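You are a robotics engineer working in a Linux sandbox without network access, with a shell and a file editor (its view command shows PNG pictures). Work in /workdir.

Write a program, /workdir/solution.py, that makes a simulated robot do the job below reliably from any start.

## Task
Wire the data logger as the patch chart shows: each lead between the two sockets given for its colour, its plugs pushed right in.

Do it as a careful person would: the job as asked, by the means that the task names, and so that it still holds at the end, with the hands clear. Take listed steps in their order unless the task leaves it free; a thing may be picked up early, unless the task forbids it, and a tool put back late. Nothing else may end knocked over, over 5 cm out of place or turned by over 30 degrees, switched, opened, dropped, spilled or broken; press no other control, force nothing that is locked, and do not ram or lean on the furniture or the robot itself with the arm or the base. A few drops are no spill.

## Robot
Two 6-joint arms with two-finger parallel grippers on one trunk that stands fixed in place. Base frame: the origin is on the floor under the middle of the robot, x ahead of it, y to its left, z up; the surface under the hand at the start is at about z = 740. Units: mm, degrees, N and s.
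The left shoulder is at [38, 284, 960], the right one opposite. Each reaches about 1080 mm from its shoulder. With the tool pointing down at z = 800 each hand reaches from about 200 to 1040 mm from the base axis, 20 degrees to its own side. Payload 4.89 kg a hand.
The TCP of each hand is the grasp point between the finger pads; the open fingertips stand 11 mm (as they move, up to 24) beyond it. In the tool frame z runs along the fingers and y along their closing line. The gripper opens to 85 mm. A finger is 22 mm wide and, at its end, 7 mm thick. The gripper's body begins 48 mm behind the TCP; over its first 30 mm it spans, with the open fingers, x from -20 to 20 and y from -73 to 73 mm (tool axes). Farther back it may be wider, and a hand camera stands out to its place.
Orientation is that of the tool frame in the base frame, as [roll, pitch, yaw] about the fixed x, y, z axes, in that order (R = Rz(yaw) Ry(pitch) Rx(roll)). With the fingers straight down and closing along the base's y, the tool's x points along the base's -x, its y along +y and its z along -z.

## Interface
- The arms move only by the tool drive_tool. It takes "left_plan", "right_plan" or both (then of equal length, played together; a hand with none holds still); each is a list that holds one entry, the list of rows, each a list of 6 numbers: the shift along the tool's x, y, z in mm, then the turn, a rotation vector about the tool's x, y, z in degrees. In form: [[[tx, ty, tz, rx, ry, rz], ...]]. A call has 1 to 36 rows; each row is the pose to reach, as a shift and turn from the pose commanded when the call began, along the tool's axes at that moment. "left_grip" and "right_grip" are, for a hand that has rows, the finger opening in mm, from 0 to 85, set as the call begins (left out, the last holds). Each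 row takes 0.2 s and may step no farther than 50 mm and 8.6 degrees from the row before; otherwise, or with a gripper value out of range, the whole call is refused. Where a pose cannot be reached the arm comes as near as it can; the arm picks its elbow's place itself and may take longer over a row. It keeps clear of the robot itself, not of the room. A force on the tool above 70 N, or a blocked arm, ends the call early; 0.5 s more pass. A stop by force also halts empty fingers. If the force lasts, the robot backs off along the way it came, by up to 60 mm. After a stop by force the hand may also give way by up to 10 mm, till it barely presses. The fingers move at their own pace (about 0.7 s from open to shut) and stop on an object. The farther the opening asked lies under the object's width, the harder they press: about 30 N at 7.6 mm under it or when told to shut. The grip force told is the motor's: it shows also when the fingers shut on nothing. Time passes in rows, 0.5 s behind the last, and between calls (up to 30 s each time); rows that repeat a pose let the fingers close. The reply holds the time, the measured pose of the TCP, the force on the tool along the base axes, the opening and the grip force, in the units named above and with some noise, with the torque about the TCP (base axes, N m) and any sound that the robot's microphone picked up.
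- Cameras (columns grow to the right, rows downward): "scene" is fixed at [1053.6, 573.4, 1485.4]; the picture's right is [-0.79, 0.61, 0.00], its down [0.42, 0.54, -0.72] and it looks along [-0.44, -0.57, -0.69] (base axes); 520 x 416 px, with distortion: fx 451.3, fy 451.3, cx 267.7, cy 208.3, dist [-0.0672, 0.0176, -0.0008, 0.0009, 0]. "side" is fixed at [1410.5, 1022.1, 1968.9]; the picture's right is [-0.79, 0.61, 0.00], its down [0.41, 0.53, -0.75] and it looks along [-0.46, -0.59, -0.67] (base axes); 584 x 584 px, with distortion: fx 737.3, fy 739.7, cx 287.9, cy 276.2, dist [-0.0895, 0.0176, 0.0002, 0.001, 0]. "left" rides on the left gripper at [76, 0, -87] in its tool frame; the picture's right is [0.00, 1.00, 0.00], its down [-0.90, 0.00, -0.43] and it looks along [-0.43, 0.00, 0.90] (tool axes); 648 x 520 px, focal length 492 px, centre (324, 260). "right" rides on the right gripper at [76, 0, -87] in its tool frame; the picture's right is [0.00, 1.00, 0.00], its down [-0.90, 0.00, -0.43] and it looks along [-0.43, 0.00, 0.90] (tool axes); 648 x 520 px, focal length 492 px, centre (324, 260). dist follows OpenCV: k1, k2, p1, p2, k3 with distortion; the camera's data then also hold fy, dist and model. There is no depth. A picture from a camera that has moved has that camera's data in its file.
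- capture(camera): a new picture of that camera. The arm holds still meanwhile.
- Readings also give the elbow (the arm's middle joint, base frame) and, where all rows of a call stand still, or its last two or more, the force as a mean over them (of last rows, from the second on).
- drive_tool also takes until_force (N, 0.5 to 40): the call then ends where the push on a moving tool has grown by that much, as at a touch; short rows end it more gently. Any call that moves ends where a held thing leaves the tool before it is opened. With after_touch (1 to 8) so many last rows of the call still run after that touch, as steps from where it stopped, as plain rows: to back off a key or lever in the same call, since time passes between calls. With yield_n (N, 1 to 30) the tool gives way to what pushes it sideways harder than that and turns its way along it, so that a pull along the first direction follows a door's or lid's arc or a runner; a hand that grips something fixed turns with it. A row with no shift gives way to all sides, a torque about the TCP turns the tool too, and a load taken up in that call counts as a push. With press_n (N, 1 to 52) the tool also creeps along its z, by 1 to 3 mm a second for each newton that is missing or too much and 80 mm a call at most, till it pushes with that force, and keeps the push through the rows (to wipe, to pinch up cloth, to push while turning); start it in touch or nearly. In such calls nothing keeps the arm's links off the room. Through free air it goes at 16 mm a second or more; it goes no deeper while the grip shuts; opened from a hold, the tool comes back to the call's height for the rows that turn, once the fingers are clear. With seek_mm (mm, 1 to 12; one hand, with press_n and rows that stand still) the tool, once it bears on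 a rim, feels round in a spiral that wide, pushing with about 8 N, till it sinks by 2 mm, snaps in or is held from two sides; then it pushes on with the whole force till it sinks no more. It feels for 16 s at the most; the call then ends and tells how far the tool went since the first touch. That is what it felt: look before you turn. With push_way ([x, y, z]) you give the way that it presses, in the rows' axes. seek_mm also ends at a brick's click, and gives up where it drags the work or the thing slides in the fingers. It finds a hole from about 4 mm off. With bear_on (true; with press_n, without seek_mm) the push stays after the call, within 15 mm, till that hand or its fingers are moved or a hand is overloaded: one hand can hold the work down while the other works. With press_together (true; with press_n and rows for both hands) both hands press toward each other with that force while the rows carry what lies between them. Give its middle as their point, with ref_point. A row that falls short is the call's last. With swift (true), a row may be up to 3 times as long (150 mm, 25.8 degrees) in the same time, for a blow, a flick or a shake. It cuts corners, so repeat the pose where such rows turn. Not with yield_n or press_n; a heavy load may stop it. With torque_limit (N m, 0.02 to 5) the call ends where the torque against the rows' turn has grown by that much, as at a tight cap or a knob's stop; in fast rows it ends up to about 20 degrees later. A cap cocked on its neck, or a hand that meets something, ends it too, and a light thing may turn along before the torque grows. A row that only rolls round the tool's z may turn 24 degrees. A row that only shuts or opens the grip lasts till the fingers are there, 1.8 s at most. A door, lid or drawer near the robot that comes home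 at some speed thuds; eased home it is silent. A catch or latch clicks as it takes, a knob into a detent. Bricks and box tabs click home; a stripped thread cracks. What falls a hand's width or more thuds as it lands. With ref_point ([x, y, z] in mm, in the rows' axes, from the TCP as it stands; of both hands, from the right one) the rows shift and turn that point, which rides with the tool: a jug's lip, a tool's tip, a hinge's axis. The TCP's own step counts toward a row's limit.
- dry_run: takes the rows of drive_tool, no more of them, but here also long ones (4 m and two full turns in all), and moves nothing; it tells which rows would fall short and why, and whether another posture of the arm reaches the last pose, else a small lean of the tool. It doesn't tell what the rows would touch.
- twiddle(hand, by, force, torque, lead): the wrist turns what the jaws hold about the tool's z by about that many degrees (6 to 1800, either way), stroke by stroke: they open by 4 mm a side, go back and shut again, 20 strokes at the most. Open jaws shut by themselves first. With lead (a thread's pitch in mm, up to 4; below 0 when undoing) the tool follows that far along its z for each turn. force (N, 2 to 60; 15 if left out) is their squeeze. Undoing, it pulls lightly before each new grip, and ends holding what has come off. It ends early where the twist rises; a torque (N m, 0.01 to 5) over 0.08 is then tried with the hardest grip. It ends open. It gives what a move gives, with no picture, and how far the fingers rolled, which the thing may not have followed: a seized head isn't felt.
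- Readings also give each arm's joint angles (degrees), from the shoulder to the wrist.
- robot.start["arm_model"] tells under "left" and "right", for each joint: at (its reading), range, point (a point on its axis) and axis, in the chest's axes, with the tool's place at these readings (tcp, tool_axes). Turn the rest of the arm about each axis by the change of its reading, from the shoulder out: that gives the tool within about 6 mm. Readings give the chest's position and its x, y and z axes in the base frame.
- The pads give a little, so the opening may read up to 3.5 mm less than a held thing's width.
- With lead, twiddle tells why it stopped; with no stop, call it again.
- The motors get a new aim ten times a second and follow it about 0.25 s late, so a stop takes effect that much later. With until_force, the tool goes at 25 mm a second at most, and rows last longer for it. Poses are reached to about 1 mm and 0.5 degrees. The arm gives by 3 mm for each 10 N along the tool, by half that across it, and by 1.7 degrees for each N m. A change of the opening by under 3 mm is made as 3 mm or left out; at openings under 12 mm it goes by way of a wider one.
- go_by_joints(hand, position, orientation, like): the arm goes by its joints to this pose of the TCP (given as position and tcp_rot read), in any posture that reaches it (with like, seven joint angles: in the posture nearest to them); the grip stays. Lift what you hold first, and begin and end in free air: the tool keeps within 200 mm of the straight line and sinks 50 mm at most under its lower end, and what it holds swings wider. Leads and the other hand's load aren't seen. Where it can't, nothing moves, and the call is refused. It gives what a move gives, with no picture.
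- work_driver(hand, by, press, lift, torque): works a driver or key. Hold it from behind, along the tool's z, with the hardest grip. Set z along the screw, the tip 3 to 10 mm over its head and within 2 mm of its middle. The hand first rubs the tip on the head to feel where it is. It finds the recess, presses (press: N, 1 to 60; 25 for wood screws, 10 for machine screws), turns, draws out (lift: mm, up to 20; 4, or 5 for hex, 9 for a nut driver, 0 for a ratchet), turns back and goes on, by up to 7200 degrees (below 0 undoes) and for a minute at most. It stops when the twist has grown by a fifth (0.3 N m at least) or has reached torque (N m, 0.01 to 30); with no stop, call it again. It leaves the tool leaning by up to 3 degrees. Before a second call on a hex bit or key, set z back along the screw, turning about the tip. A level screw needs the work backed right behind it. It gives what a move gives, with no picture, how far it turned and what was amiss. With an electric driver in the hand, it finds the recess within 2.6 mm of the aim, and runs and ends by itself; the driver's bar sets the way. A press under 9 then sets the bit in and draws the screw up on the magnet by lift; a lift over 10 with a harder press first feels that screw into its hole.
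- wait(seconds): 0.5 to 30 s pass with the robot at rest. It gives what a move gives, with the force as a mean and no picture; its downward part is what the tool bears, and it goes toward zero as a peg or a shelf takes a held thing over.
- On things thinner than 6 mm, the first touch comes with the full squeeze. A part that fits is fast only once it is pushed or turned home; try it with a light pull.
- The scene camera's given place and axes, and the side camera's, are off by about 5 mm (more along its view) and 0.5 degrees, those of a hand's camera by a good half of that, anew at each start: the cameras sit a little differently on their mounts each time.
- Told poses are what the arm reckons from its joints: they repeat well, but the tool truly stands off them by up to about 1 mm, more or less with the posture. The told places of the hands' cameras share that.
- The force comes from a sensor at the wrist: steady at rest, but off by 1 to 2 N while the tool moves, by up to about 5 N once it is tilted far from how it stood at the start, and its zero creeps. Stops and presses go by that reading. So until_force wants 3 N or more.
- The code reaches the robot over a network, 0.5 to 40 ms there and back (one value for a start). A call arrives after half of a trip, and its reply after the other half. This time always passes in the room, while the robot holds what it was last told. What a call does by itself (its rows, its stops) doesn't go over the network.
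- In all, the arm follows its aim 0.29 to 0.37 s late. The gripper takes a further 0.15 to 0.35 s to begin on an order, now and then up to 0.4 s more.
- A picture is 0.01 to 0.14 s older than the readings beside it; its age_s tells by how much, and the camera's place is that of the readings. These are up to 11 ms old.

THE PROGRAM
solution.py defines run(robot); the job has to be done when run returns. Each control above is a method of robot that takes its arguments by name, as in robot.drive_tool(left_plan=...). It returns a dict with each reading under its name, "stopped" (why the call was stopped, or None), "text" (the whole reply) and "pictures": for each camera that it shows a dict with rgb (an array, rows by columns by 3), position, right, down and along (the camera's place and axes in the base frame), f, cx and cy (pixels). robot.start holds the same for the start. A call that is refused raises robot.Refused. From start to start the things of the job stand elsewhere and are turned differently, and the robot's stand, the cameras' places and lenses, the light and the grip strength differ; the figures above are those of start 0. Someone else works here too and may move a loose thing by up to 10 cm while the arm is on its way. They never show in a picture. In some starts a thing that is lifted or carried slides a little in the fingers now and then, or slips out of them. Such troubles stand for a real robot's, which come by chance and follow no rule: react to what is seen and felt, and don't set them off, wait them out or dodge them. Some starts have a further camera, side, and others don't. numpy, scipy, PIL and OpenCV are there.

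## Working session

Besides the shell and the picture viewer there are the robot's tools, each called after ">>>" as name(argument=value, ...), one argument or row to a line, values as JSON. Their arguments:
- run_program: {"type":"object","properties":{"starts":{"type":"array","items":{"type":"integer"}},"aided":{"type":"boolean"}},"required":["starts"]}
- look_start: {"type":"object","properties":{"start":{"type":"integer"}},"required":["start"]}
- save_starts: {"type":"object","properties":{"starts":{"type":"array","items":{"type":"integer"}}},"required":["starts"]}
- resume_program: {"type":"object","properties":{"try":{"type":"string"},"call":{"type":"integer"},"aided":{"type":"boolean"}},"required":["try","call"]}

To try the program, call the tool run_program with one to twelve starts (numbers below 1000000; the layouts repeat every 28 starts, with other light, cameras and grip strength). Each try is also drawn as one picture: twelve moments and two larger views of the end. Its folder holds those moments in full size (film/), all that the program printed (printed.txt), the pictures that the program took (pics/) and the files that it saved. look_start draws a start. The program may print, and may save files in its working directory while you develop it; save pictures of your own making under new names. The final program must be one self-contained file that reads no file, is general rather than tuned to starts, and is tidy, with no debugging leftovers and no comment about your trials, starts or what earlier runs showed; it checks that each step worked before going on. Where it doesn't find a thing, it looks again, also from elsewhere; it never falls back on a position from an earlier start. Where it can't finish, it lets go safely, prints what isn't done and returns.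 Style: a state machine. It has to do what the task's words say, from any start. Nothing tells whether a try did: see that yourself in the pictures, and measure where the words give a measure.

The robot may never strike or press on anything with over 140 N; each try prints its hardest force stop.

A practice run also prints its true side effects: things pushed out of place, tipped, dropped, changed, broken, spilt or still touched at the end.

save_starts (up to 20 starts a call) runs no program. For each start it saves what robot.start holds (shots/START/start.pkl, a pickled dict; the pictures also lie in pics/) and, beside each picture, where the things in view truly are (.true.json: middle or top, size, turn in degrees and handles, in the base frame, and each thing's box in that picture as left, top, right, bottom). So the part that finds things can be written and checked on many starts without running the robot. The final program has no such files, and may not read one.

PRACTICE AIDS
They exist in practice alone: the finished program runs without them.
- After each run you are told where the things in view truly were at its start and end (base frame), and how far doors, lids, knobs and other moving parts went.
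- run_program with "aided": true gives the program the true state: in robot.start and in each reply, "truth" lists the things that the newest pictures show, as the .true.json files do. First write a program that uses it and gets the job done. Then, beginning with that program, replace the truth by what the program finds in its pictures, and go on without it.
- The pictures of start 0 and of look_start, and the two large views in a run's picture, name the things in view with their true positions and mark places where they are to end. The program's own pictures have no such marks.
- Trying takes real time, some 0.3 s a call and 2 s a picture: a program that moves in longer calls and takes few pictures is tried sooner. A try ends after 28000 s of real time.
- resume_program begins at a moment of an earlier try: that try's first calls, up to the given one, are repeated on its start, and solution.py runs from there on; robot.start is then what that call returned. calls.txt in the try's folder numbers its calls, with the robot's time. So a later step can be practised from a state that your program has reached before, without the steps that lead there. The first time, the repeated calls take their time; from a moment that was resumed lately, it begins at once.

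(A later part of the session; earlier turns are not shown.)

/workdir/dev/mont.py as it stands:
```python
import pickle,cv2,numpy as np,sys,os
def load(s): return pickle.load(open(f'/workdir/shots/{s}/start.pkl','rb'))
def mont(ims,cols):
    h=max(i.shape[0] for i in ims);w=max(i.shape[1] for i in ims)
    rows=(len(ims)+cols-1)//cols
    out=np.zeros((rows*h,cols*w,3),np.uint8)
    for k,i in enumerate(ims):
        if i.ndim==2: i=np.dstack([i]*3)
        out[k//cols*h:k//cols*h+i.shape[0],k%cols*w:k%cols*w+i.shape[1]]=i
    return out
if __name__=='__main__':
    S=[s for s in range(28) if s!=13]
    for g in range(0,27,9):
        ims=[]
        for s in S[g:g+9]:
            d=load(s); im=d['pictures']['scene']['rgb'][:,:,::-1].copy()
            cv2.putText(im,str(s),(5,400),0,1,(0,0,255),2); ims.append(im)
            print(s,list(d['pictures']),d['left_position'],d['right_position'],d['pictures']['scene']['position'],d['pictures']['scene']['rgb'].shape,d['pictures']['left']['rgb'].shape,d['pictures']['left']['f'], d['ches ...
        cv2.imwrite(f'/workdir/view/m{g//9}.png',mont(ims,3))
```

View /workdir/view/m0.png

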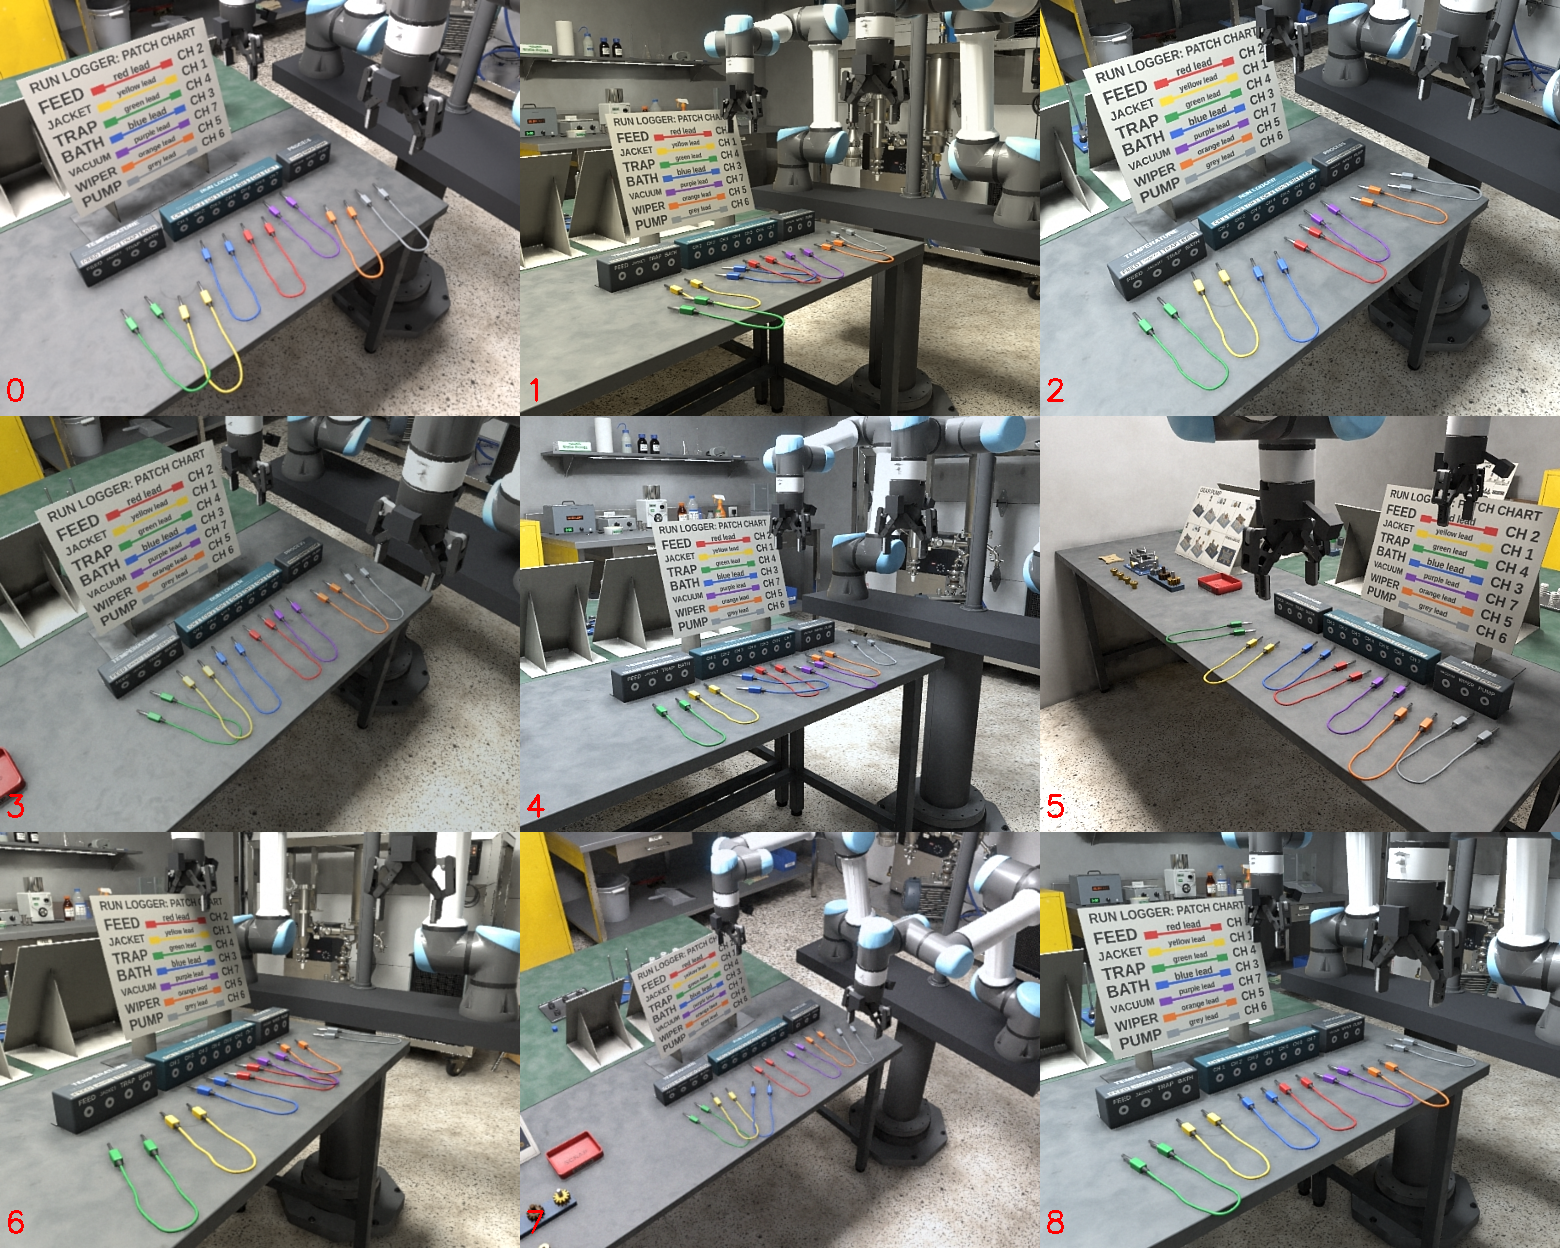

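View /workdir/view/m1.png

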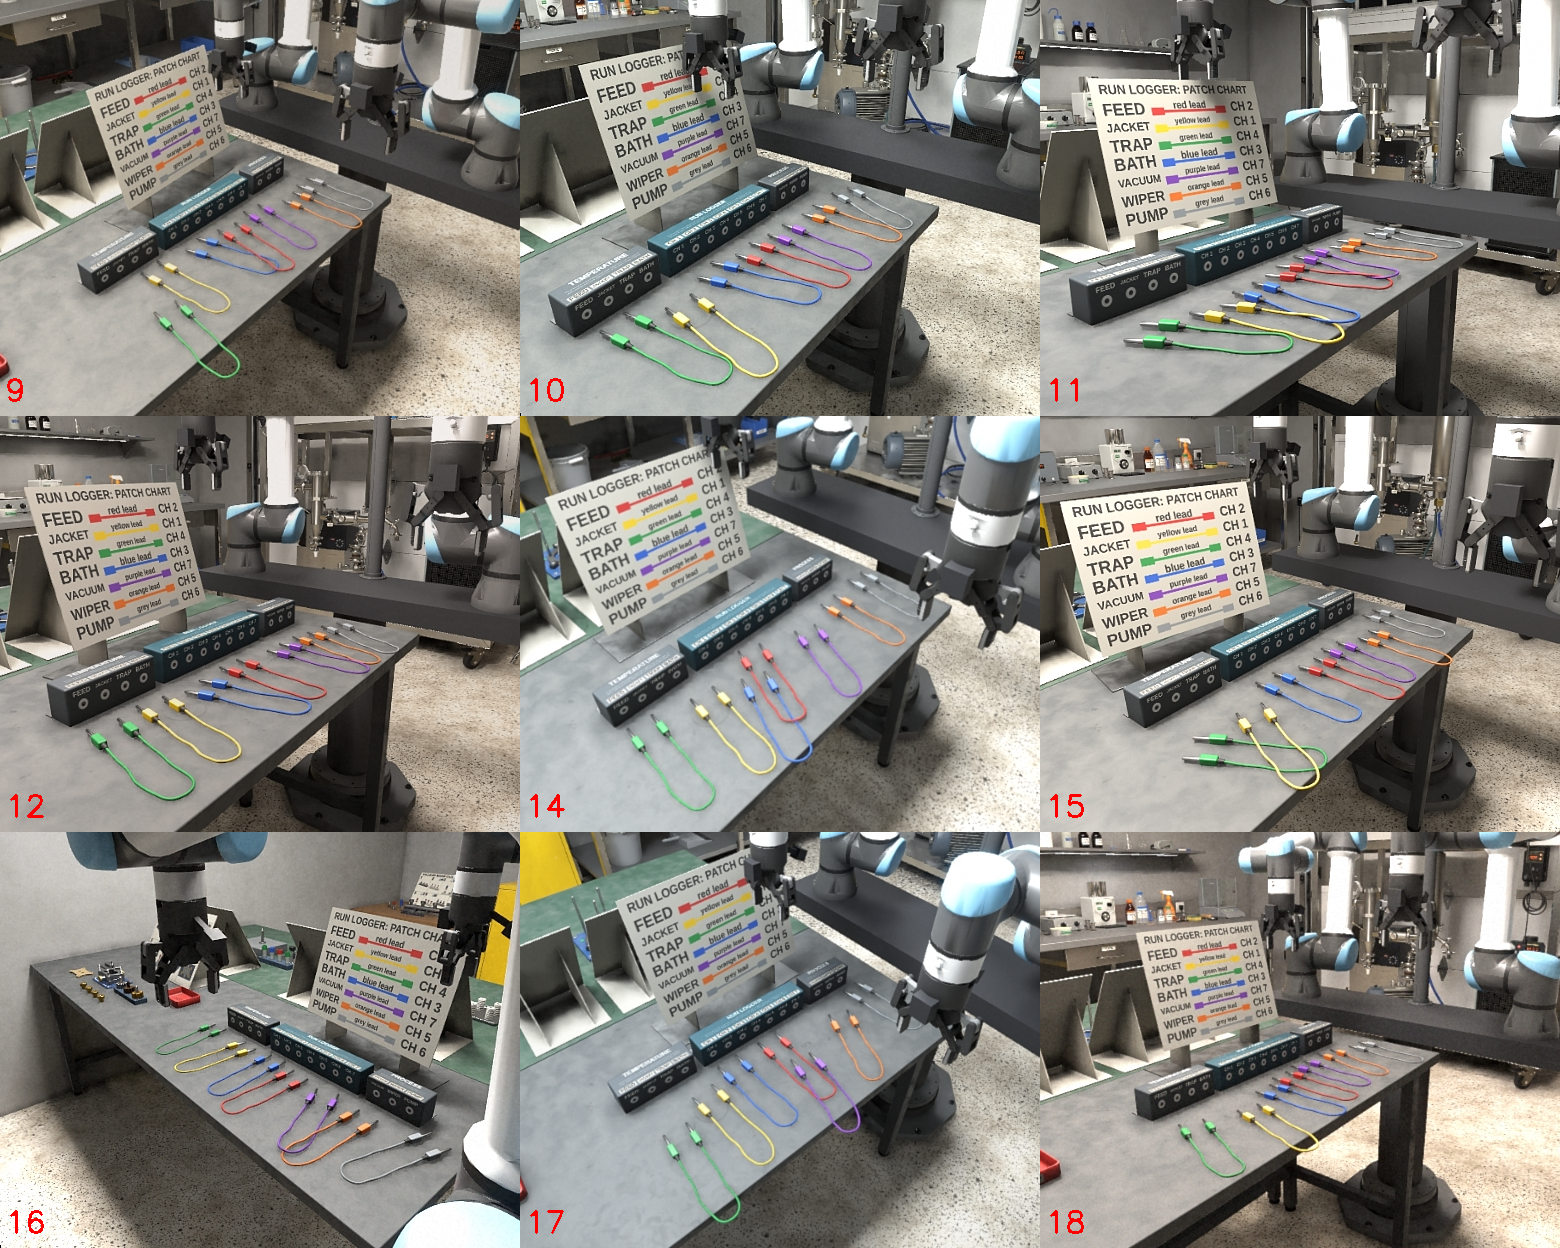

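View /workdir/view/m2.png

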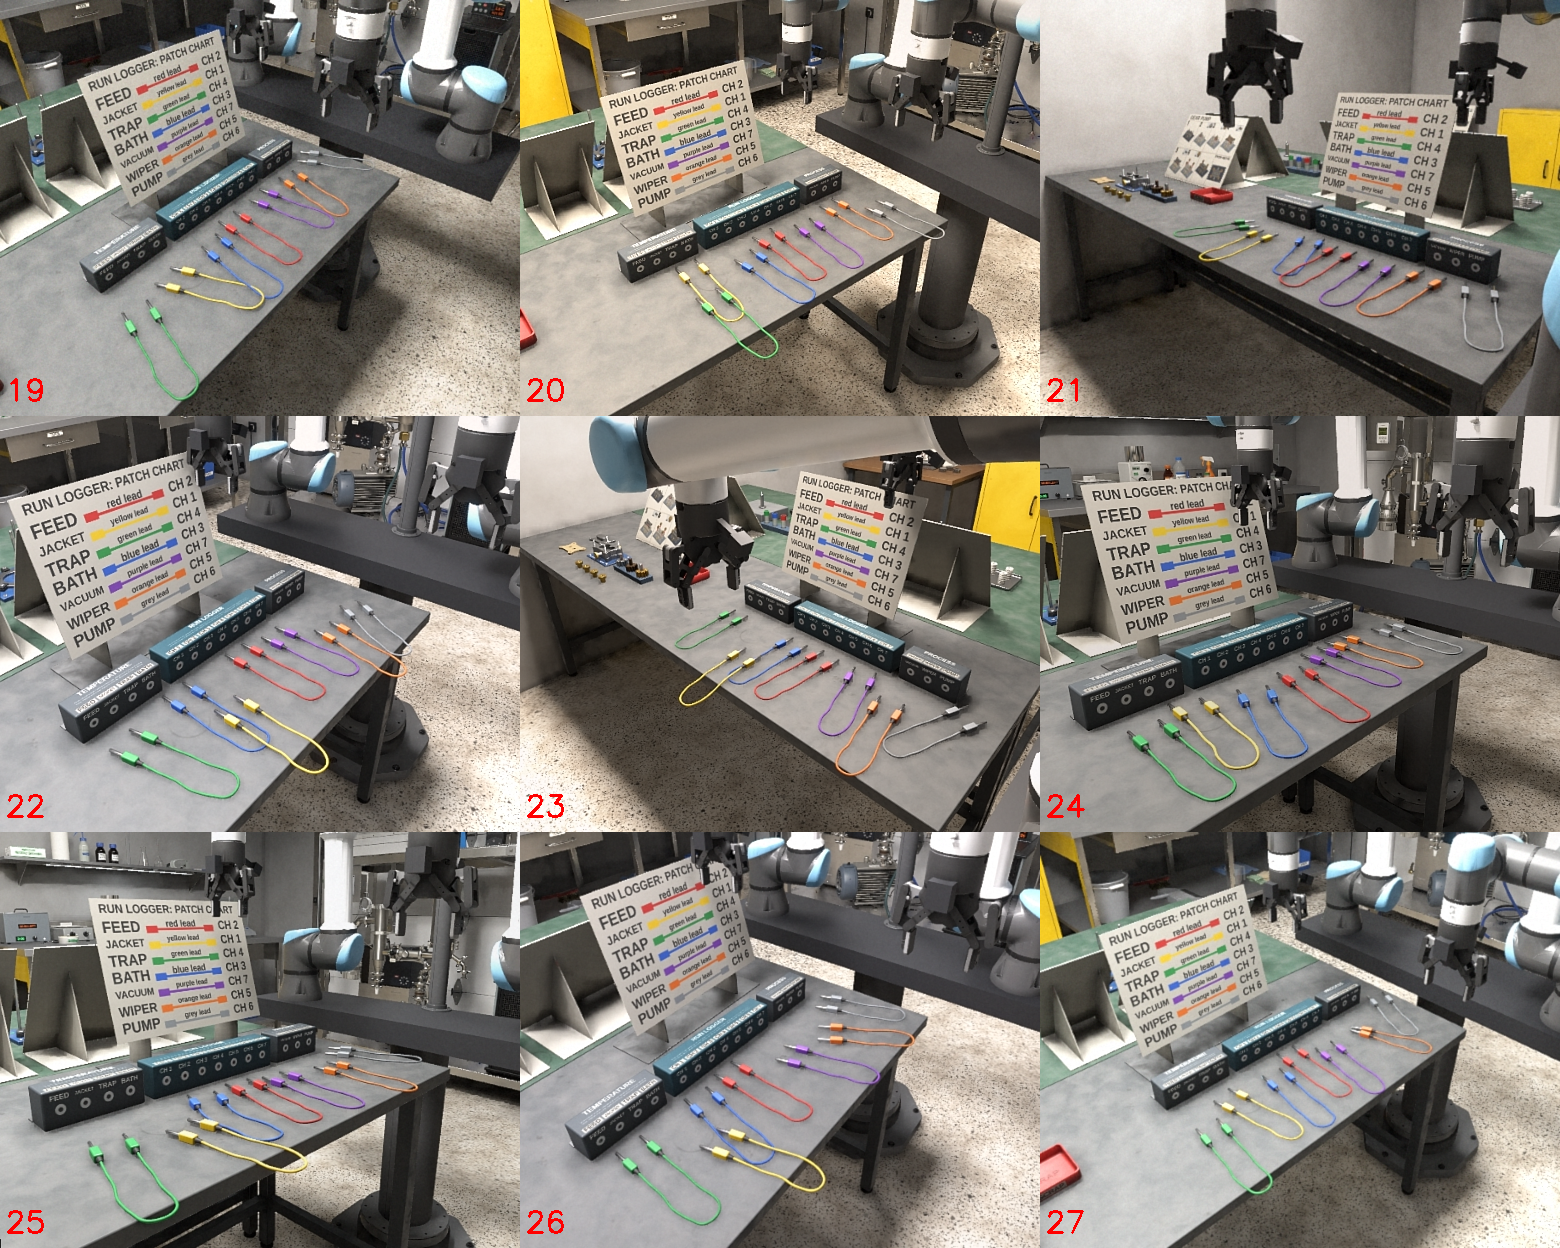

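```bash
cd /workdir; cat > dev/tr.py <<'E'
import json,glob,sys
for s in [0,1,2,5,14,20,26]:
    T={}
    for f in sorted(glob.glob(f'/workdir/shots/{s}/pics/*.true.json')):
        for t in json.load(open(f))['things']:
            T[(t['name'],tuple(t['centre']))]={k:v for k,v in t.items() if k!='box'}
    print('--',s)
    for k in sorted(T,key=lambda k:-k[1][0]):
        if 'lead' not in k[0] : print(T[k])
import collections
c=collections.Counter()
for f in glob.glob('/workdir/shots/*/pics/*.true.json'):
    for t in json.load(open(f))['things']: c[t['name']]+=1
print(c)
E
python3 dev/tr.py
python3 - <<'E'
import sys; sys.path.insert(0,'/workdir/dev')
from mont import *
ims=[]
for s in [0,1,7,14,20,26]:
    d=load(s)
    for c in ['left','right']:
        im=d['pictures'][c]['rgb'][:,:,::-1].copy(); cv2.putText(im,str(s),(5,400),0,1,(0,0,255),2); ims.append(im)
cv2.imwrite('/workdir/view/a.png',mont(ims[:6],3));cv2.imwrite('/workdir/view/b.png',mont(ims[6:],3))
E
```

```text
-- 0
{'name': 'green plug', 'centre': [974.0, 39.0, 747.0], 'size': [14.0, 14.0, 70.0], 'yaw': -178.0, 'tilt': 90, 'foot_top_z': [740.0, 754.0]}
{'name': 'green plug', 'centre': [922.0, 39.0, 747.0], 'size': [14.0, 14.0, 70.0], 'yaw': -176.0, 'tilt': 90, 'foot_top_z': [740.0, 754.0]}
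{'name': 'yellow plug', 'centre': [879.0, 77.0, 747.0], 'size': [14.0, 14.0, 70.0], 'yaw': 165.0, 'tilt': 89, 'foot_top_z': [740.0, 754.0]}
{'name': 'yellow plug', 'centre': [828.0, 72.0, 747.0], 'size': [14.0, 14.0, 70.0], 'yaw': 170.0, 'tilt': 90, 'foot_top_z': [740.0, 754.0]}
{'name': 'blue plug', 'centre': [767.0, -21.0, 747.0], 'size': [14.0, 14.0, 70.0], 'yaw': 165.0, 'tilt': 90, 'foot_top_z': [740.0, 754.0]}
{'name': 'blue plug', 'centre': [716.0, -8.0, 747.0], 'size': [14.0, 14.0, 70.0], 'yaw': 165.0, 'tilt': 90, 'foot_top_z': [740.0, 754.0]}
{'name': 'red plug', 'centre': [665.0, -9.0, 747.0], 'size': [14.0, 14.0, 70.0], 'yaw': 166.0, 'tilt': 90, 'foot_top_z': [740.0, 754.0]}
{'name': 'red plug', 'centre': [614.0, 3.0, 747.0], 'size': [14.0, 14.0, 70.0], 'yaw': 166.0, 'tilt': 90, 'foot_top_z': [740.0, 754.0]}
{'name': 'purple plug', 'centre': [572.0, -36.0, 747.0], 'size': [14.0, 14.0, 70.0], 'yaw': 179.0, 'tilt': 90, 'foot_top_z': [740.0, 754.0]}
{'name': 'purple plug', 'centre': [520.0, -35.0, 747.0], 'size': [14.0, 14.0, 70.0], 'yaw': 179.0, 'tilt': 90, 'foot_top_z': [740.0, 754.0]}
-- 1
{'name': 'green plug', 'centre': [966.0, 106.0, 747.0], 'size': [14.0, 14.0, 70.0], 'yaw': -160.0, 'tilt': 90, 'foot_top_z': [740.0, 754.0]}
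{'name': 'green plug', 'centre': [917.0, 88.0, 747.0], 'size': [14.0, 14.0, 70.0], 'yaw': -160.0, 'tilt': 90, 'foot_top_z': [740.0, 754.0]}
{'name': 'yellow plug', 'centre': [912.0, 2.0, 747.0], 'size': [14.0, 14.0, 70.0], 'yaw': 178.0, 'tilt': 90, 'foot_top_z': [740.0, 754.0]}
{'name': 'yellow plug', 'centre': [860.0, 4.0, 747.0], 'size': [14.0, 14.0, 70.0], 'yaw': 178.0, 'tilt': 90, 'foot_top_z': [740.0, 754.0]}
{'name': 'blue plug', 'centre': [779.0, 27.0, 747.0], 'size': [14.0, 14.0, 70.0], 'yaw': -154.0, 'tilt': 90, 'foot_top_z': [740.0, 754.0]}
{'name': 'blue plug', 'centre': [734.0, 0.0, 747.0], 'size': [14.0, 14.0, 70.0], 'yaw': -149.0, 'tilt': 90, 'foot_top_z': [740.0, 754.0]}
{'name': 'red plug', 'centre': [683.0, -1.0, 747.0], 'size': [14.0, 14.0, 70.0], 'yaw': 173.0, 'tilt': 89, 'foot_top_z': [739.0, 755.0]}
{'name': 'red plug', 'centre': [631.0, 6.0, 747.0], 'size': [14.0, 14.0, 70.0], 'yaw': 174.0, 'tilt': 90, 'foot_top_z': [740.0, 754.0]}
{'name': 'purple plug', 'centre': [573.0, 20.0, 747.0], 'size': [14.0, 14.0, 70.0], 'yaw': 160.0, 'tilt': 90, 'foot_top_z': [740.0, 754.0]}
{'name': 'purple plug', 'centre': [524.0, 38.0, 747.0], 'size': [14.0, 14.0, 70.0], 'yaw': 160.0, 'tilt': 90, 'foot_top_z': [740.0, 754.0]}
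-- 2
{'name': 'green plug', 'centre': [1010.0, -18.0, 747.0], 'size': [14.0, 14.0, 70.0], 'yaw': -178.0, 'tilt': 90, 'foot_top_z': [740.0, 754.0]}
{'name': 'green plug', 'centre': [958.0, -20.0, 747.0], 'size': [14.0, 14.0, 70.0], 'yaw': -178.0, 'tilt': 90, 'foot_top_z': [740.0, 754.0]}
{'name': 'yellow plug', 'centre': [884.0, -33.0, 747.0], 'size': [14.0, 14.0, 70.0], 'yaw': 166.0, 'tilt': 90, 'foot_top_z': [740.0, 754.0]}
{'name': 'yellow plug', 'centre': [834.0, -20.0, 747.0], 'size': [14.0, 14.0, 70.0], 'yaw': 166.0, 'tilt': 90, 'foot_top_z': [740.0, 754.0]}
{'name': 'blue plug', 'centre': [777.0, 17.0, 747.0], 'size': [14.0, 14.0, 70.0], 'yaw': 161.0, 'tilt': 90, 'foot_top_z': [740.0, 754.0]}
{'name': 'blue plug', 'centre': [728.0, 34.0, 747.0], 'size': [14.0, 14.0, 70.0], 'yaw': 161.0, 'tilt': 90, 'foot_top_z': [740.0, 754.0]}
{'name': 'red plug', 'centre': [667.0, 16.0, 747.0], 'size': [14.0, 14.0, 70.0], 'yaw': -170.0, 'tilt': 90, 'foot_top_z': [740.0, 754.0]}
{'name': 'red plug', 'centre': [616.0, 7.0, 747.0], 'size': [14.0, 14.0, 70.0], 'yaw': -170.0, 'tilt': 90, 'foot_top_z': [740.0, 754.0]}
{'name': 'purple plug', 'centre': [580.0, -22.0, 747.0], 'size': [14.0, 14.0, 70.0], 'yaw': 179.0, 'tilt': 90, 'foot_top_z': [740.0, 754.0]}
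{'name': 'purple plug', 'centre': [528.0, -21.0, 747.0], 'size': [14.0, 14.0, 70.0], 'yaw': 179.0, 'tilt': 90, 'foot_top_z': [740.0, 754.0]}
-- 5
{'name': 'green plug', 'centre': [1002.0, 33.0, 747.0], 'size': [14.0, 14.0, 70.0], 'yaw': 156.0, 'tilt': 90, 'foot_top_z': [740.0, 754.0]}
{'name': 'green plug', 'centre': [955.0, 54.0, 747.0], 'size': [14.0, 14.0, 70.0], 'yaw': 156.0, 'tilt': 90, 'foot_top_z': [740.0, 754.0]}
{'name': 'yellow plug', 'centre': [888.0, 66.0, 747.0], 'size': [14.0, 14.0, 70.0], 'yaw': -163.0, 'tilt': 90, 'foot_top_z': [740.0, 754.0]}
{'name': 'yellow plug', 'centre': [839.0, 51.0, 747.0], 'size': [14.0, 14.0, 70.0], 'yaw': -163.0, 'tilt': 90, 'foot_top_z': [740.0, 754.0]}
{'name': 'blue plug', 'centre': [778.0, -19.0, 747.0], 'size': [14.0, 14.0, 70.0], 'yaw': -167.0, 'tilt': 90, 'foot_top_z': [740.0, 754.0]}
{'name': 'blue plug', 'centre': [727.0, -31.0, 747.0], 'size': [14.0, 14.0, 70.0], 'yaw': -167.0, 'tilt': 90, 'foot_top_z': [740.0, 754.0]}
{'name': 'red plug', 'centre': [662.0, -19.0, 747.0], 'size': [14.0, 14.0, 70.0], 'yaw': 173.0, 'tilt': 90, 'foot_top_z': [740.0, 754.0]}
{'name': 'red plug', 'centre': [610.0, -12.0, 747.0], 'size': [14.0, 14.0, 70.0], 'yaw': 173.0, 'tilt': 90, 'foot_top_z': [740.0, 754.0]}
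{'name': 'purple plug', 'centre': [565.0, -29.0, 747.0], 'size': [14.0, 14.0, 70.0], 'yaw': -173.0, 'tilt': 90, 'foot_top_z': [740.0, 754.0]}
{'name': 'purple plug', 'centre': [514.0, -35.0, 747.0], 'size': [14.0, 14.0, 70.0], 'yaw': -173.0, 'tilt': 90, 'foot_top_z': [740.0, 754.0]}
-- 14
{'name': 'green plug', 'centre': [996.0, 19.0, 747.0], 'size': [14.0, 14.0, 70.0], 'yaw': 174.0, 'tilt': 90, 'foot_top_z': [740.0, 754.0]}
{'name': 'green plug', 'centre': [944.0, 24.0, 747.0], 'size': [14.0, 14.0, 70.0], 'yaw': 174.0, 'tilt': 90, 'foot_top_z': [740.0, 754.0]}
{'name': 'yellow plug', 'centre': [867.0, 50.0, 747.0], 'size': [14.0, 14.0, 70.0], 'yaw': 173.0, 'tilt': 90, 'foot_top_z': [740.0, 754.0]}
{'name': 'yellow plug', 'centre': [816.0, 57.0, 747.0], 'size': [14.0, 14.0, 70.0], 'yaw': 173.0, 'tilt': 90, 'foot_top_z': [740.0, 754.0]}
{'name': 'blue plug', 'centre': [769.0, 85.0, 747.0], 'size': [14.0, 14.0, 70.0], 'yaw': 158.0, 'tilt': 90, 'foot_top_z': [740.0, 754.0]}
{'name': 'blue plug', 'centre': [721.0, 104.0, 747.0], 'size': [14.0, 14.0, 70.0], 'yaw': 158.0, 'tilt': 90, 'foot_top_z': [740.0, 754.0]}
{'name': 'red plug', 'centre': [715.0, 18.0, 747.0], 'size': [14.0, 14.0, 70.0], 'yaw': 161.0, 'tilt': 90, 'foot_top_z': [740.0, 754.0]}
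{'name': 'red plug', 'centre': [666.0, 35.0, 747.0], 'size': [14.0, 14.0, 70.0], 'yaw': 161.0, 'tilt': 90, 'foot_top_z': [740.0, 754.0]}
{'name': 'purple plug', 'centre': [580.0, 65.0, 747.0], 'size': [14.0, 14.0, 70.0], 'yaw': 158.0, 'tilt': 90, 'foot_top_z': [740.0, 754.0]}
{'name': 'purple plug', 'centre': [531.0, 85.0, 747.0], 'size': [14.0, 14.0, 70.0], 'yaw': 158.0, 'tilt': 90, 'foot_top_z': [740.0, 754.0]}
-- 20
{'name': 'green plug', 'centre': [966.0, -12.0, 747.0], 'size': [14.0, 14.0, 70.0], 'yaw': -178.0, 'tilt': 90, 'foot_top_z': [740.0, 754.0]}
{'name': 'yellow plug', 'centre': [952.0, -132.0, 747.0], 'size': [14.0, 14.0, 70.0], 'yaw': 180.0, 'tilt': 90, 'foot_top_z': [740.0, 754.0]}
{'name': 'green plug', 'centre': [914.0, -14.0, 747.0], 'size': [14.0, 14.0, 70.0], 'yaw': -177.0, 'tilt': 88, 'foot_top_z': [739.0, 755.0]}
{'name': 'yellow plug', 'centre': [900.0, -132.0, 747.0], 'size': [14.0, 14.0, 70.0], 'yaw': 180.0, 'tilt': 90, 'foot_top_z': [740.0, 754.0]}
{'name': 'blue plug', 'centre': [819.0, -72.0, 747.0], 'size': [14.0, 14.0, 70.0], 'yaw': -170.0, 'tilt': 90, 'foot_top_z': [740.0, 754.0]}
{'name': 'blue plug', 'centre': [768.0, -82.0, 747.0], 'size': [14.0, 14.0, 70.0], 'yaw': -175.0, 'tilt': 90, 'foot_top_z': [740.0, 754.0]}
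{'name': 'red plug', 'centre': [731.0, -120.0, 747.0], 'size': [14.0, 14.0, 70.0], 'yaw': -172.0, 'tilt': 90, 'foot_top_z': [740.0, 754.0]}
{'name': 'red plug', 'centre': [678.0, -122.0, 747.0], 'size': [14.0, 14.0, 70.0], 'yaw': 179.0, 'tilt': 90, 'foot_top_z': [740.0, 754.0]}
{'name': 'purple plug', 'centre': [619.0, -95.0, 747.0], 'size': [14.0, 14.0, 70.0], 'yaw': 178.0, 'tilt': 90, 'foot_top_z': [740.0, 754.0]}
{'name': 'purple plug', 'centre': [567.0, -93.0, 747.0], 'size': [14.0, 14.0, 70.0], 'yaw': 178.0, 'tilt': 90, 'foot_top_z': [740.0, 754.0]}
-- 26
{'name': 'green plug', 'centre': [1022.0, 19.0, 747.0], 'size': [14.0, 14.0, 70.0], 'yaw': 176.0, 'tilt': 90, 'foot_top_z': [740.0, 754.0]}
{'name': 'green plug', 'centre': [970.0, 23.0, 747.0], 'size': [14.0, 14.0, 70.0], 'yaw': 176.0, 'tilt': 90, 'foot_top_z': [740.0, 754.0]}
{'name': 'yellow plug', 'centre': [910.0, 128.0, 747.0], 'size': [14.0, 14.0, 70.0], 'yaw': -167.0, 'tilt': 90, 'foot_top_z': [740.0, 754.0]}
{'name': 'yellow plug', 'centre': [861.0, 123.0, 747.0], 'size': [14.0, 14.0, 70.0], 'yaw': -168.0, 'tilt': 88, 'foot_top_z': [739.0, 755.0]}
{'name': 'blue plug', 'centre': [856.0, 18.0, 747.0], 'size': [14.0, 14.0, 70.0], 'yaw': 169.0, 'tilt': 90, 'foot_top_z': [740.0, 754.0]}
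{'name': 'blue plug', 'centre': [805.0, 28.0, 747.0], 'size': [14.0, 14.0, 70.0], 'yaw': 169.0, 'tilt': 90, 'foot_top_z': [740.0, 754.0]}
{'name': 'red plug', 'centre': [759.0, 15.0, 747.0], 'size': [14.0, 14.0, 70.0], 'yaw': 178.0, 'tilt': 90, 'foot_top_z': [740.0, 754.0]}
{'name': 'red plug', 'centre': [707.0, 17.0, 747.0], 'size': [14.0, 14.0, 70.0], 'yaw': 178.0, 'tilt': 90, 'foot_top_z': [740.0, 754.0]}
{'name': 'purple plug', 'centre': [631.0, 89.0, 747.0], 'size': [14.0, 14.0, 70.0], 'yaw': -165.0, 'tilt': 90, 'foot_top_z': [740.0, 754.0]}
{'name': 'purple plug', 'centre': [581.0, 75.0, 747.0], 'size': [14.0, 14.0, 70.0], 'yaw': -165.0, 'tilt': 90, 'foot_top_z': [740.0, 754.0]}
Counter({'green plug': 216, 'yellow plug': 216, 'blue plug': 216, 'red plug': 216, 'purple plug': 216, 'green lead': 108, 'yellow lead': 108, 'blue lead': 108, 'red lead': 108, 'purple lead': 108, 'orange lead': 108})
```

View /workdir/view/a.png

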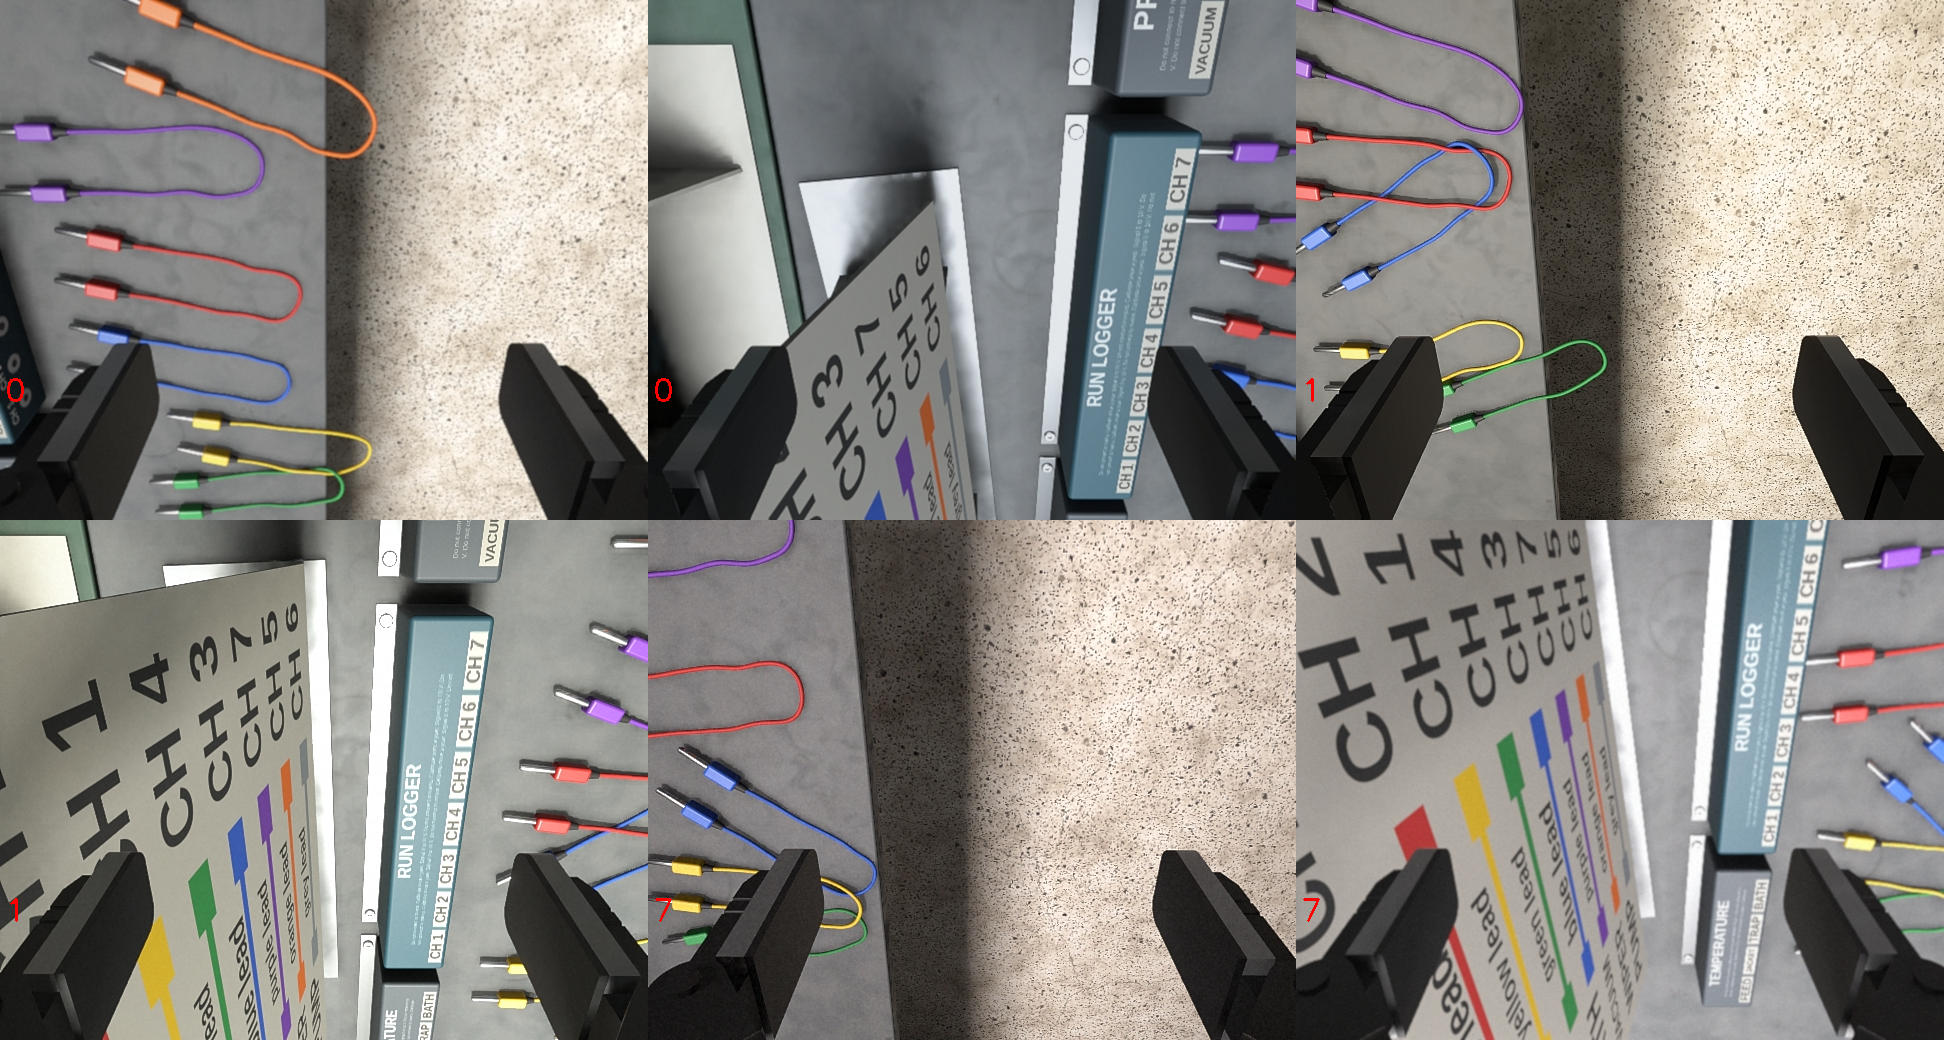

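```bash
cd /workdir; cat > dev/base.py <<'E'
import numpy as np, cv2, pickle, time
from scipy.spatial.transform import Rotation as Rot

def unit(v):
    v=np.asarray(v,float); return v/np.linalg.norm(v)
def rotm(axis,deg): return Rot.from_rotvec(unit(axis)*np.radians(deg)).as_matrix()
def frame(z,x):
    z=unit(z); x=np.asarray(x,float); x=unit(x-z*(x@z)); return np.column_stack([x,np.cross(z,x),z])
class Hand:
    def __init__(s,robot,name):
        s.r=robot;s.n=name;s.read(robot.start);s.p=s.mp.copy();s.R=s.mR.copy()
    def read(s,o):
        s.o=o;s.mp=np.array(o[s.n+'_position']);s.mR=Rot.from_euler('xyz',o[s.n+'_tcp_rot'],degrees=True).as_matrix()
        s.f=np.array(o[s.n+'_wrist_force']);s.w=o[s.n+'_gripper_width'];s.q=o[s.n+'_joint angles']
    def go(s,p,R=None,grip=None,step=45,turn=8,hold=1,**kw):
        p=np.asarray(p,float);R=s.R if R is None else R
        while True:
            d=s.R.T@(p-s.p);rv=Rot.from_matrix(s.R.T@R).as_rotvec(degrees=True)
            n=int(max(1,np.ceil(np.linalg.norm(d)/step),np.ceil(np.linalg.norm(rv)/turn)))
            m=min(n,36-hold)
            rows=[list(np.r_[d,rv]*(i+1)/n) for i in range(m)]; rows+=[rows[-1]]*hold
            a={s.n+'_plan':[rows]}
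            if grip is not None:a[s.n+'_grip']=grip
            o=s.r.drive_tool(**a,**kw);s.read(o)
            s.p=s.p+s.R@(d*m/n);s.R=s.R@Rot.from_rotvec(rv*m/n,degrees=True).as_matrix()
            err=np.linalg.norm(s.mp-s.p)
            print(s.n,'t',o['time'],'cmd',s.p.round(1),'at',s.mp,'err %.1f'%err,'rot %.1f'%np.degrees(Rot.from_matrix(s.R.T@s.mR).magnitude()),'f',s.f,'w',s.w,o[s.n+'_gripper_force'],o['stopped'],list(o['pictures']))
            if o['stopped'] or err>8:
                print(o['text'])
                s.p=s.mp.copy();s.R=s.mR.copy();return o
            if m==n:return o
    def cap(s):
        o=s.r.capture(camera=s.n);s.read(o);return o['pictures'][s.n]
E
cat > dev/ex1.py <<'E'
def run(robot):
    L=Hand(robot,'left');Rr=Hand(robot,'right')
    pics=[]
    def tilt(a): 
        a=np.radians(a);return frame([0,-np.sin(a),-np.cos(a)],[0,-1,0.001] if a<1 else [0,0,1])
    o=L.go([520,200,1000],tilt(45)); print(o['text'])
    pics.append(L.cap())
    L.go([650,150,950],tilt(60));pics.append(L.cap())
    L.go([650,50,830],tilt(70));pics.append(L.cap())
    L.go([700,-10,800],tilt(70));pics.append(L.cap())
    L.go([850,20,820],tilt(70));pics.append(L.cap())
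    L.go([450,20,820],tilt(70));pics.append(L.cap())
    L.go([450,60,900],tilt(25));pics.append(L.cap())
    L.go([640,0,800],tilt(25));pics.append(L.cap())
    L.go([640,60,950],tilt(90));pics.append(L.cap())
    o=robot.capture(camera='scene');print(o['text'])
    print(robot.dry_run(left_plan=[[[0,400,0,0,0,0]]])['text'])
    print(robot.dry_run(left_plan=[[[0,-400,0,0,0,0]]])['text'])
    pickle.dump(pics,open('pics.pkl','wb'))
E
cat dev/base.py dev/ex1.py > solution.py
```

```text
(no output)
```

>>> run_program(
  starts=[0],
  aided=true,
)

```text
start 0: the program crashed; ended at 4 s after 2 calls; force stops 0; side effects: none; picture: runs/003_start0/film.png
truly, at the start (base frame, mm): green lead middle [940.0, 157.0, 743.0]; green plug middle [974.0, 39.0, 747.0], turned -178.0 degrees; green plug middle [922.0, 39.0, 747.0], turned -176.0 degrees; yellow lead middle [877.0, 190.0, 742.0]; yellow plug middle [879.0, 77.0, 747.0], turned 165.0 degrees; yellow plug middle [828.0, 72.0, 747.0], turned 170.0 degrees; blue lead middle [771.0, 100.0, 743.0]; blue plug middle [767.0, -21.0, 747.0], turned 165.0 degrees; blue plug middle [716.0, -8.0, 747.0], turned 165.0 degrees; red lead middle [667.0, 112.0, 743.0]; red plug middle [665.0, -9.0, 747.0], turned 166.0 degrees; red plug middle [614.0, 3.0, 747.0], turned 166.0 degrees; purple lead middle [548.0, 83.0, 743.0]; purple plug middle [572.0, -36.0, 747.0], turned 179.0 degrees; purple plug middle [520.0, -35.0, 747.0], turned 179.0 degrees; orange lead middle [496.0, 181.0, 743.0]
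truly, at the end (base frame, mm): green lead middle [940.0, 157.0, 743.0]; green plug middle [974.0, 39.0, 747.0], turned -178.0 degrees; green plug middle [922.0, 39.0, 747.0], turned -176.0 degrees; yellow lead middle [877.0, 190.0, 742.0]; yellow plug middle [879.0, 77.0, 747.0], turned 165.0 degrees; yellow plug middle [828.0, 72.0, 747.0], turned 170.0 degrees; blue lead middle [771.0, 100.0, 743.0]; blue plug middle [767.0, -21.0, 747.0], turned 165.0 degrees; blue plug middle [716.0, -8.0, 747.0], turned 165.0 degrees; red lead middle [667.0, 112.0, 743.0]; red plug middle [665.0, -9.0, 747.0], turned 166.0 degrees; red plug middle [614.0, 3.0, 747.0], turned 166.0 degrees; purple lead middle [548.0, 83.0, 743.0]; purple plug middle [572.0, -36.0, 747.0], turned 179.0 degrees; purple plug middle [520.0, -35.0, 747.0], turned 179.0 degrees; orange lead middle [496.0, 181.0, 743.0]
left t 3.5 cmd [ 520.  200. 1000.] at [ 519.9  200.4 1000.3] err 0.5 rot 0.2 f [-1.1  1.2  1.7] w 85.1 0.1 None []
time: 3.5
left_position: [519.9, 200.4, 1000.3]
left_tcp_rot: [179.8, -45.0, -89.8]
left_wrist_force: [-1.1, 1.2, 1.7]
left_moment: [-0.04, -0.14, 0.14]
left_gripper_width: 85.1
left_gripper_force: 0.1
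left_joint angles: [-10.8, 0.6, 0.0, 119.2, 109.1, 46.0, 75.0]
left_elbow: [65.9, 414.0, 1384.9]
right_position: [514.5, -223.2, 1014.8]
right_tcp_rot: [-180.0, 0.0, -180.0]
right_wrist_force: [-0.1, -0.1, 0.6]
right_moment: [0.01, -0.02, 0.01]
right_gripper_width: 85.1
right_gripper_force: 0.0
right_joint angles: [7.7, 0.8, 0.0, 108.3, 109.1, 90.0, 7.7]
right_elbow: [65.1, -412.0, 1384.8]
left joints allow a turn about the tool's z of: [250.0, -100.0]
chest position: [-0.0, -0.0, 960.0]
chest axes: [[1.0, 0.0, 0.0], [0.0, 1.0, 0.0], [0.0, 0.0, 1.0]]
Traceback (most recent call last):
  File "solution.py", line 40, in run
    pics.append(L.cap())
                ~~~~~^^
  File "solution.py", line 33, in cap
    o=s.r.capture(camera=s.n);s.read(o);return o['pictures'][s.n]
                              ~~~~~~^^^
  File "solution.py", line 13, in read
    s.o=o;s.mp=np.array(o[s.n+'_position']);s.mR=Rot.from_euler('xyz',o[s.n+'_tcp_rot'],degrees=True).as_matrix()
                        ~^^^^^^^^^^^^^^^^^
KeyError: 'left_position'
```

```bash
cd /workdir; sed -i "s/o=s.r.capture(camera=s.n);s.read(o);/o=s.r.capture(camera=s.n);print(list(o),o['text']);/" dev/base.py; cat dev/base.py dev/ex1.py > solution.py
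```

```text
(no output)
```

>>> run_program(
  starts=[0],
  aided=true,
)

```text
start 0: the program ran to its end; ended at 19 s after 21 calls; force stops 0; side effects: none; picture: runs/004_start0/film.png
truly, at the start (base frame, mm): green lead middle [940.0, 157.0, 743.0]; green plug middle [974.0, 39.0, 747.0], turned -178.0 degrees; green plug middle [922.0, 39.0, 747.0], turned -176.0 degrees; yellow lead middle [877.0, 190.0, 742.0]; yellow plug middle [879.0, 77.0, 747.0], turned 165.0 degrees; yellow plug middle [828.0, 72.0, 747.0], turned 170.0 degrees; blue lead middle [771.0, 100.0, 743.0]; blue plug middle [767.0, -21.0, 747.0], turned 165.0 degrees; blue plug middle [716.0, -8.0, 747.0], turned 165.0 degrees; red lead middle [667.0, 112.0, 743.0]; red plug middle [665.0, -9.0, 747.0], turned 166.0 degrees; red plug middle [614.0, 3.0, 747.0], turned 166.0 degrees; purple lead middle [548.0, 83.0, 743.0]; purple plug middle [572.0, -36.0, 747.0], turned 179.0 degrees; purple plug middle [520.0, -35.0, 747.0], turned 179.0 degrees; orange lead middle [496.0, 181.0, 743.0]
truly, at the end (base frame, mm): green lead middle [940.0, 157.0, 743.0]; green plug middle [974.0, 39.0, 747.0], turned -178.0 degrees; green plug middle [922.0, 39.0, 747.0], turned -176.0 degrees; yellow lead middle [877.0, 190.0, 742.0]; yellow plug middle [879.0, 77.0, 747.0], turned 165.0 degrees; yellow plug middle [828.0, 72.0, 747.0], turned 170.0 degrees; blue lead middle [771.0, 100.0, 743.0]; blue plug middle [767.0, -21.0, 747.0], turned 165.0 degrees; blue plug middle [716.0, -8.0, 747.0], turned 165.0 degrees; red lead middle [667.0, 112.0, 743.0]; red plug middle [665.0, -9.0, 747.0], turned 166.0 degrees; red plug middle [614.0, 3.0, 747.0], turned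 166.0 degrees; purple lead middle [548.0, 83.0, 743.0]; purple plug middle [572.0, -36.0, 747.0], turned 179.0 degrees; purple plug middle [520.0, -35.0, 747.0], turned 179.0 degrees; orange lead middle [496.0, 181.0, 743.0]
left t 3.5 cmd [ 520.  200. 1000.] at [ 519.9  200.4 1000.3] err 0.5 rot 0.2 f [-1.1  1.2  1.7] w 85.1 0.1 None []
time: 3.5
left_position: [519.9, 200.4, 1000.3]
left_tcp_rot: [179.8, -45.0, -89.8]
left_wrist_force: [-1.1, 1.2, 1.7]
left_moment: [-0.04, -0.14, 0.14]
left_gripper_width: 85.1
left_gripper_force: 0.1
left_joint angles: [-10.8, 0.6, 0.0, 119.2, 109.1, 46.0, 75.0]
left_elbow: [65.9, 414.0, 1384.9]
right_position: [514.5, -223.2, 1014.8]
right_tcp_rot: [-180.0, 0.0, -180.0]
right_wrist_force: [-0.1, -0.1, 0.6]
right_moment: [0.01, -0.02, 0.01]
right_gripper_width: 85.1
right_gripper_force: 0.0
right_joint angles: [7.7, 0.8, 0.0, 108.3, 109.1, 90.0, 7.7]
right_elbow: [65.1, -412.0, 1384.8]
left joints allow a turn about the tool's z of: [250.0, -100.0]
chest position: [-0.0, -0.0, 960.0]
chest axes: [[1.0, 0.0, 0.0], [0.0, 1.0, 0.0], [0.0, 0.0, 1.0]]
['stopped', 'text', 'taken', 'truth', 'pictures'] taken
left t 5.3 cmd [650. 150. 950.] at [649.4 150.1 949.6] err 0.7 rot 0.2 f [-0.9  1.4  2.3] w 85.1 0.1 None []
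['stopped', 'text', 'taken', 'truth', 'pictures'] taken
left t 7.0 cmd [650.  50. 830.] at [649.8  49.9 829.9] err 0.2 rot 0.2 f [-1.1  2.5  2.4] w 85.1 0.0 None []
['stopped', 'text', 'taken', 'truth', 'pictures'] taken
left t 8.3 cmd [700. -10. 800.] at [699.5  -9.6 799.7] err 0.7 rot 0.2 f [-1.2  2.3  2.4] w 85.1 0.0 None []
['stopped', 'text', 'taken', 'truth', 'pictures'] taken
left t 10.0 cmd [850.  20. 820.] at [849.5  20.1 820.1] err 0.5 rot 0.2 f [-1.4  2.1  1.9] w 85.1 0.2 None []
['stopped', 'text', 'taken', 'truth', 'pictures'] taken
left t 12.7 cmd [450.  20. 820.] at [450.   20.3 820.1] err 0.3 rot 0.1 f [-0.6  2.5  2.5] w 85.1 0.1 None []
['stopped', 'text', 'taken', 'truth', 'pictures'] taken
left t 14.8 cmd [450.  60. 900.] at [450.3  60.4 900.1] err 0.5 rot 0.3 f [0.7 0.9 1.3] w 85.1 0.1 None []
['stopped', 'text', 'taken', 'truth', 'pictures'] taken
left t 16.8 cmd [640.   0. 800.] at [6.399e+02 3.000e-01 7.992e+02] err 0.9 rot 0.3 f [-0.6 -0.3  0.9] w 85.1 0.1 None []
['stopped', 'text', 'taken', 'truth', 'pictures'] taken
left t 19.4 cmd [640.  60. 950.] at [639.6  57.4 944.9] err 5.7 rot 2.3 f [-1.6  2.9  2.1] w 85.1 0.0 None []
['stopped', 'text', 'taken', 'truth', 'pictures'] taken
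taken
every row is in reach
left hand would fall short: row 1 (row 1: joint 3 at its end (1 is at the shoulder); short by 60.0 mm and 0.0 degrees; no clear posture reaches the last pose from here)
```

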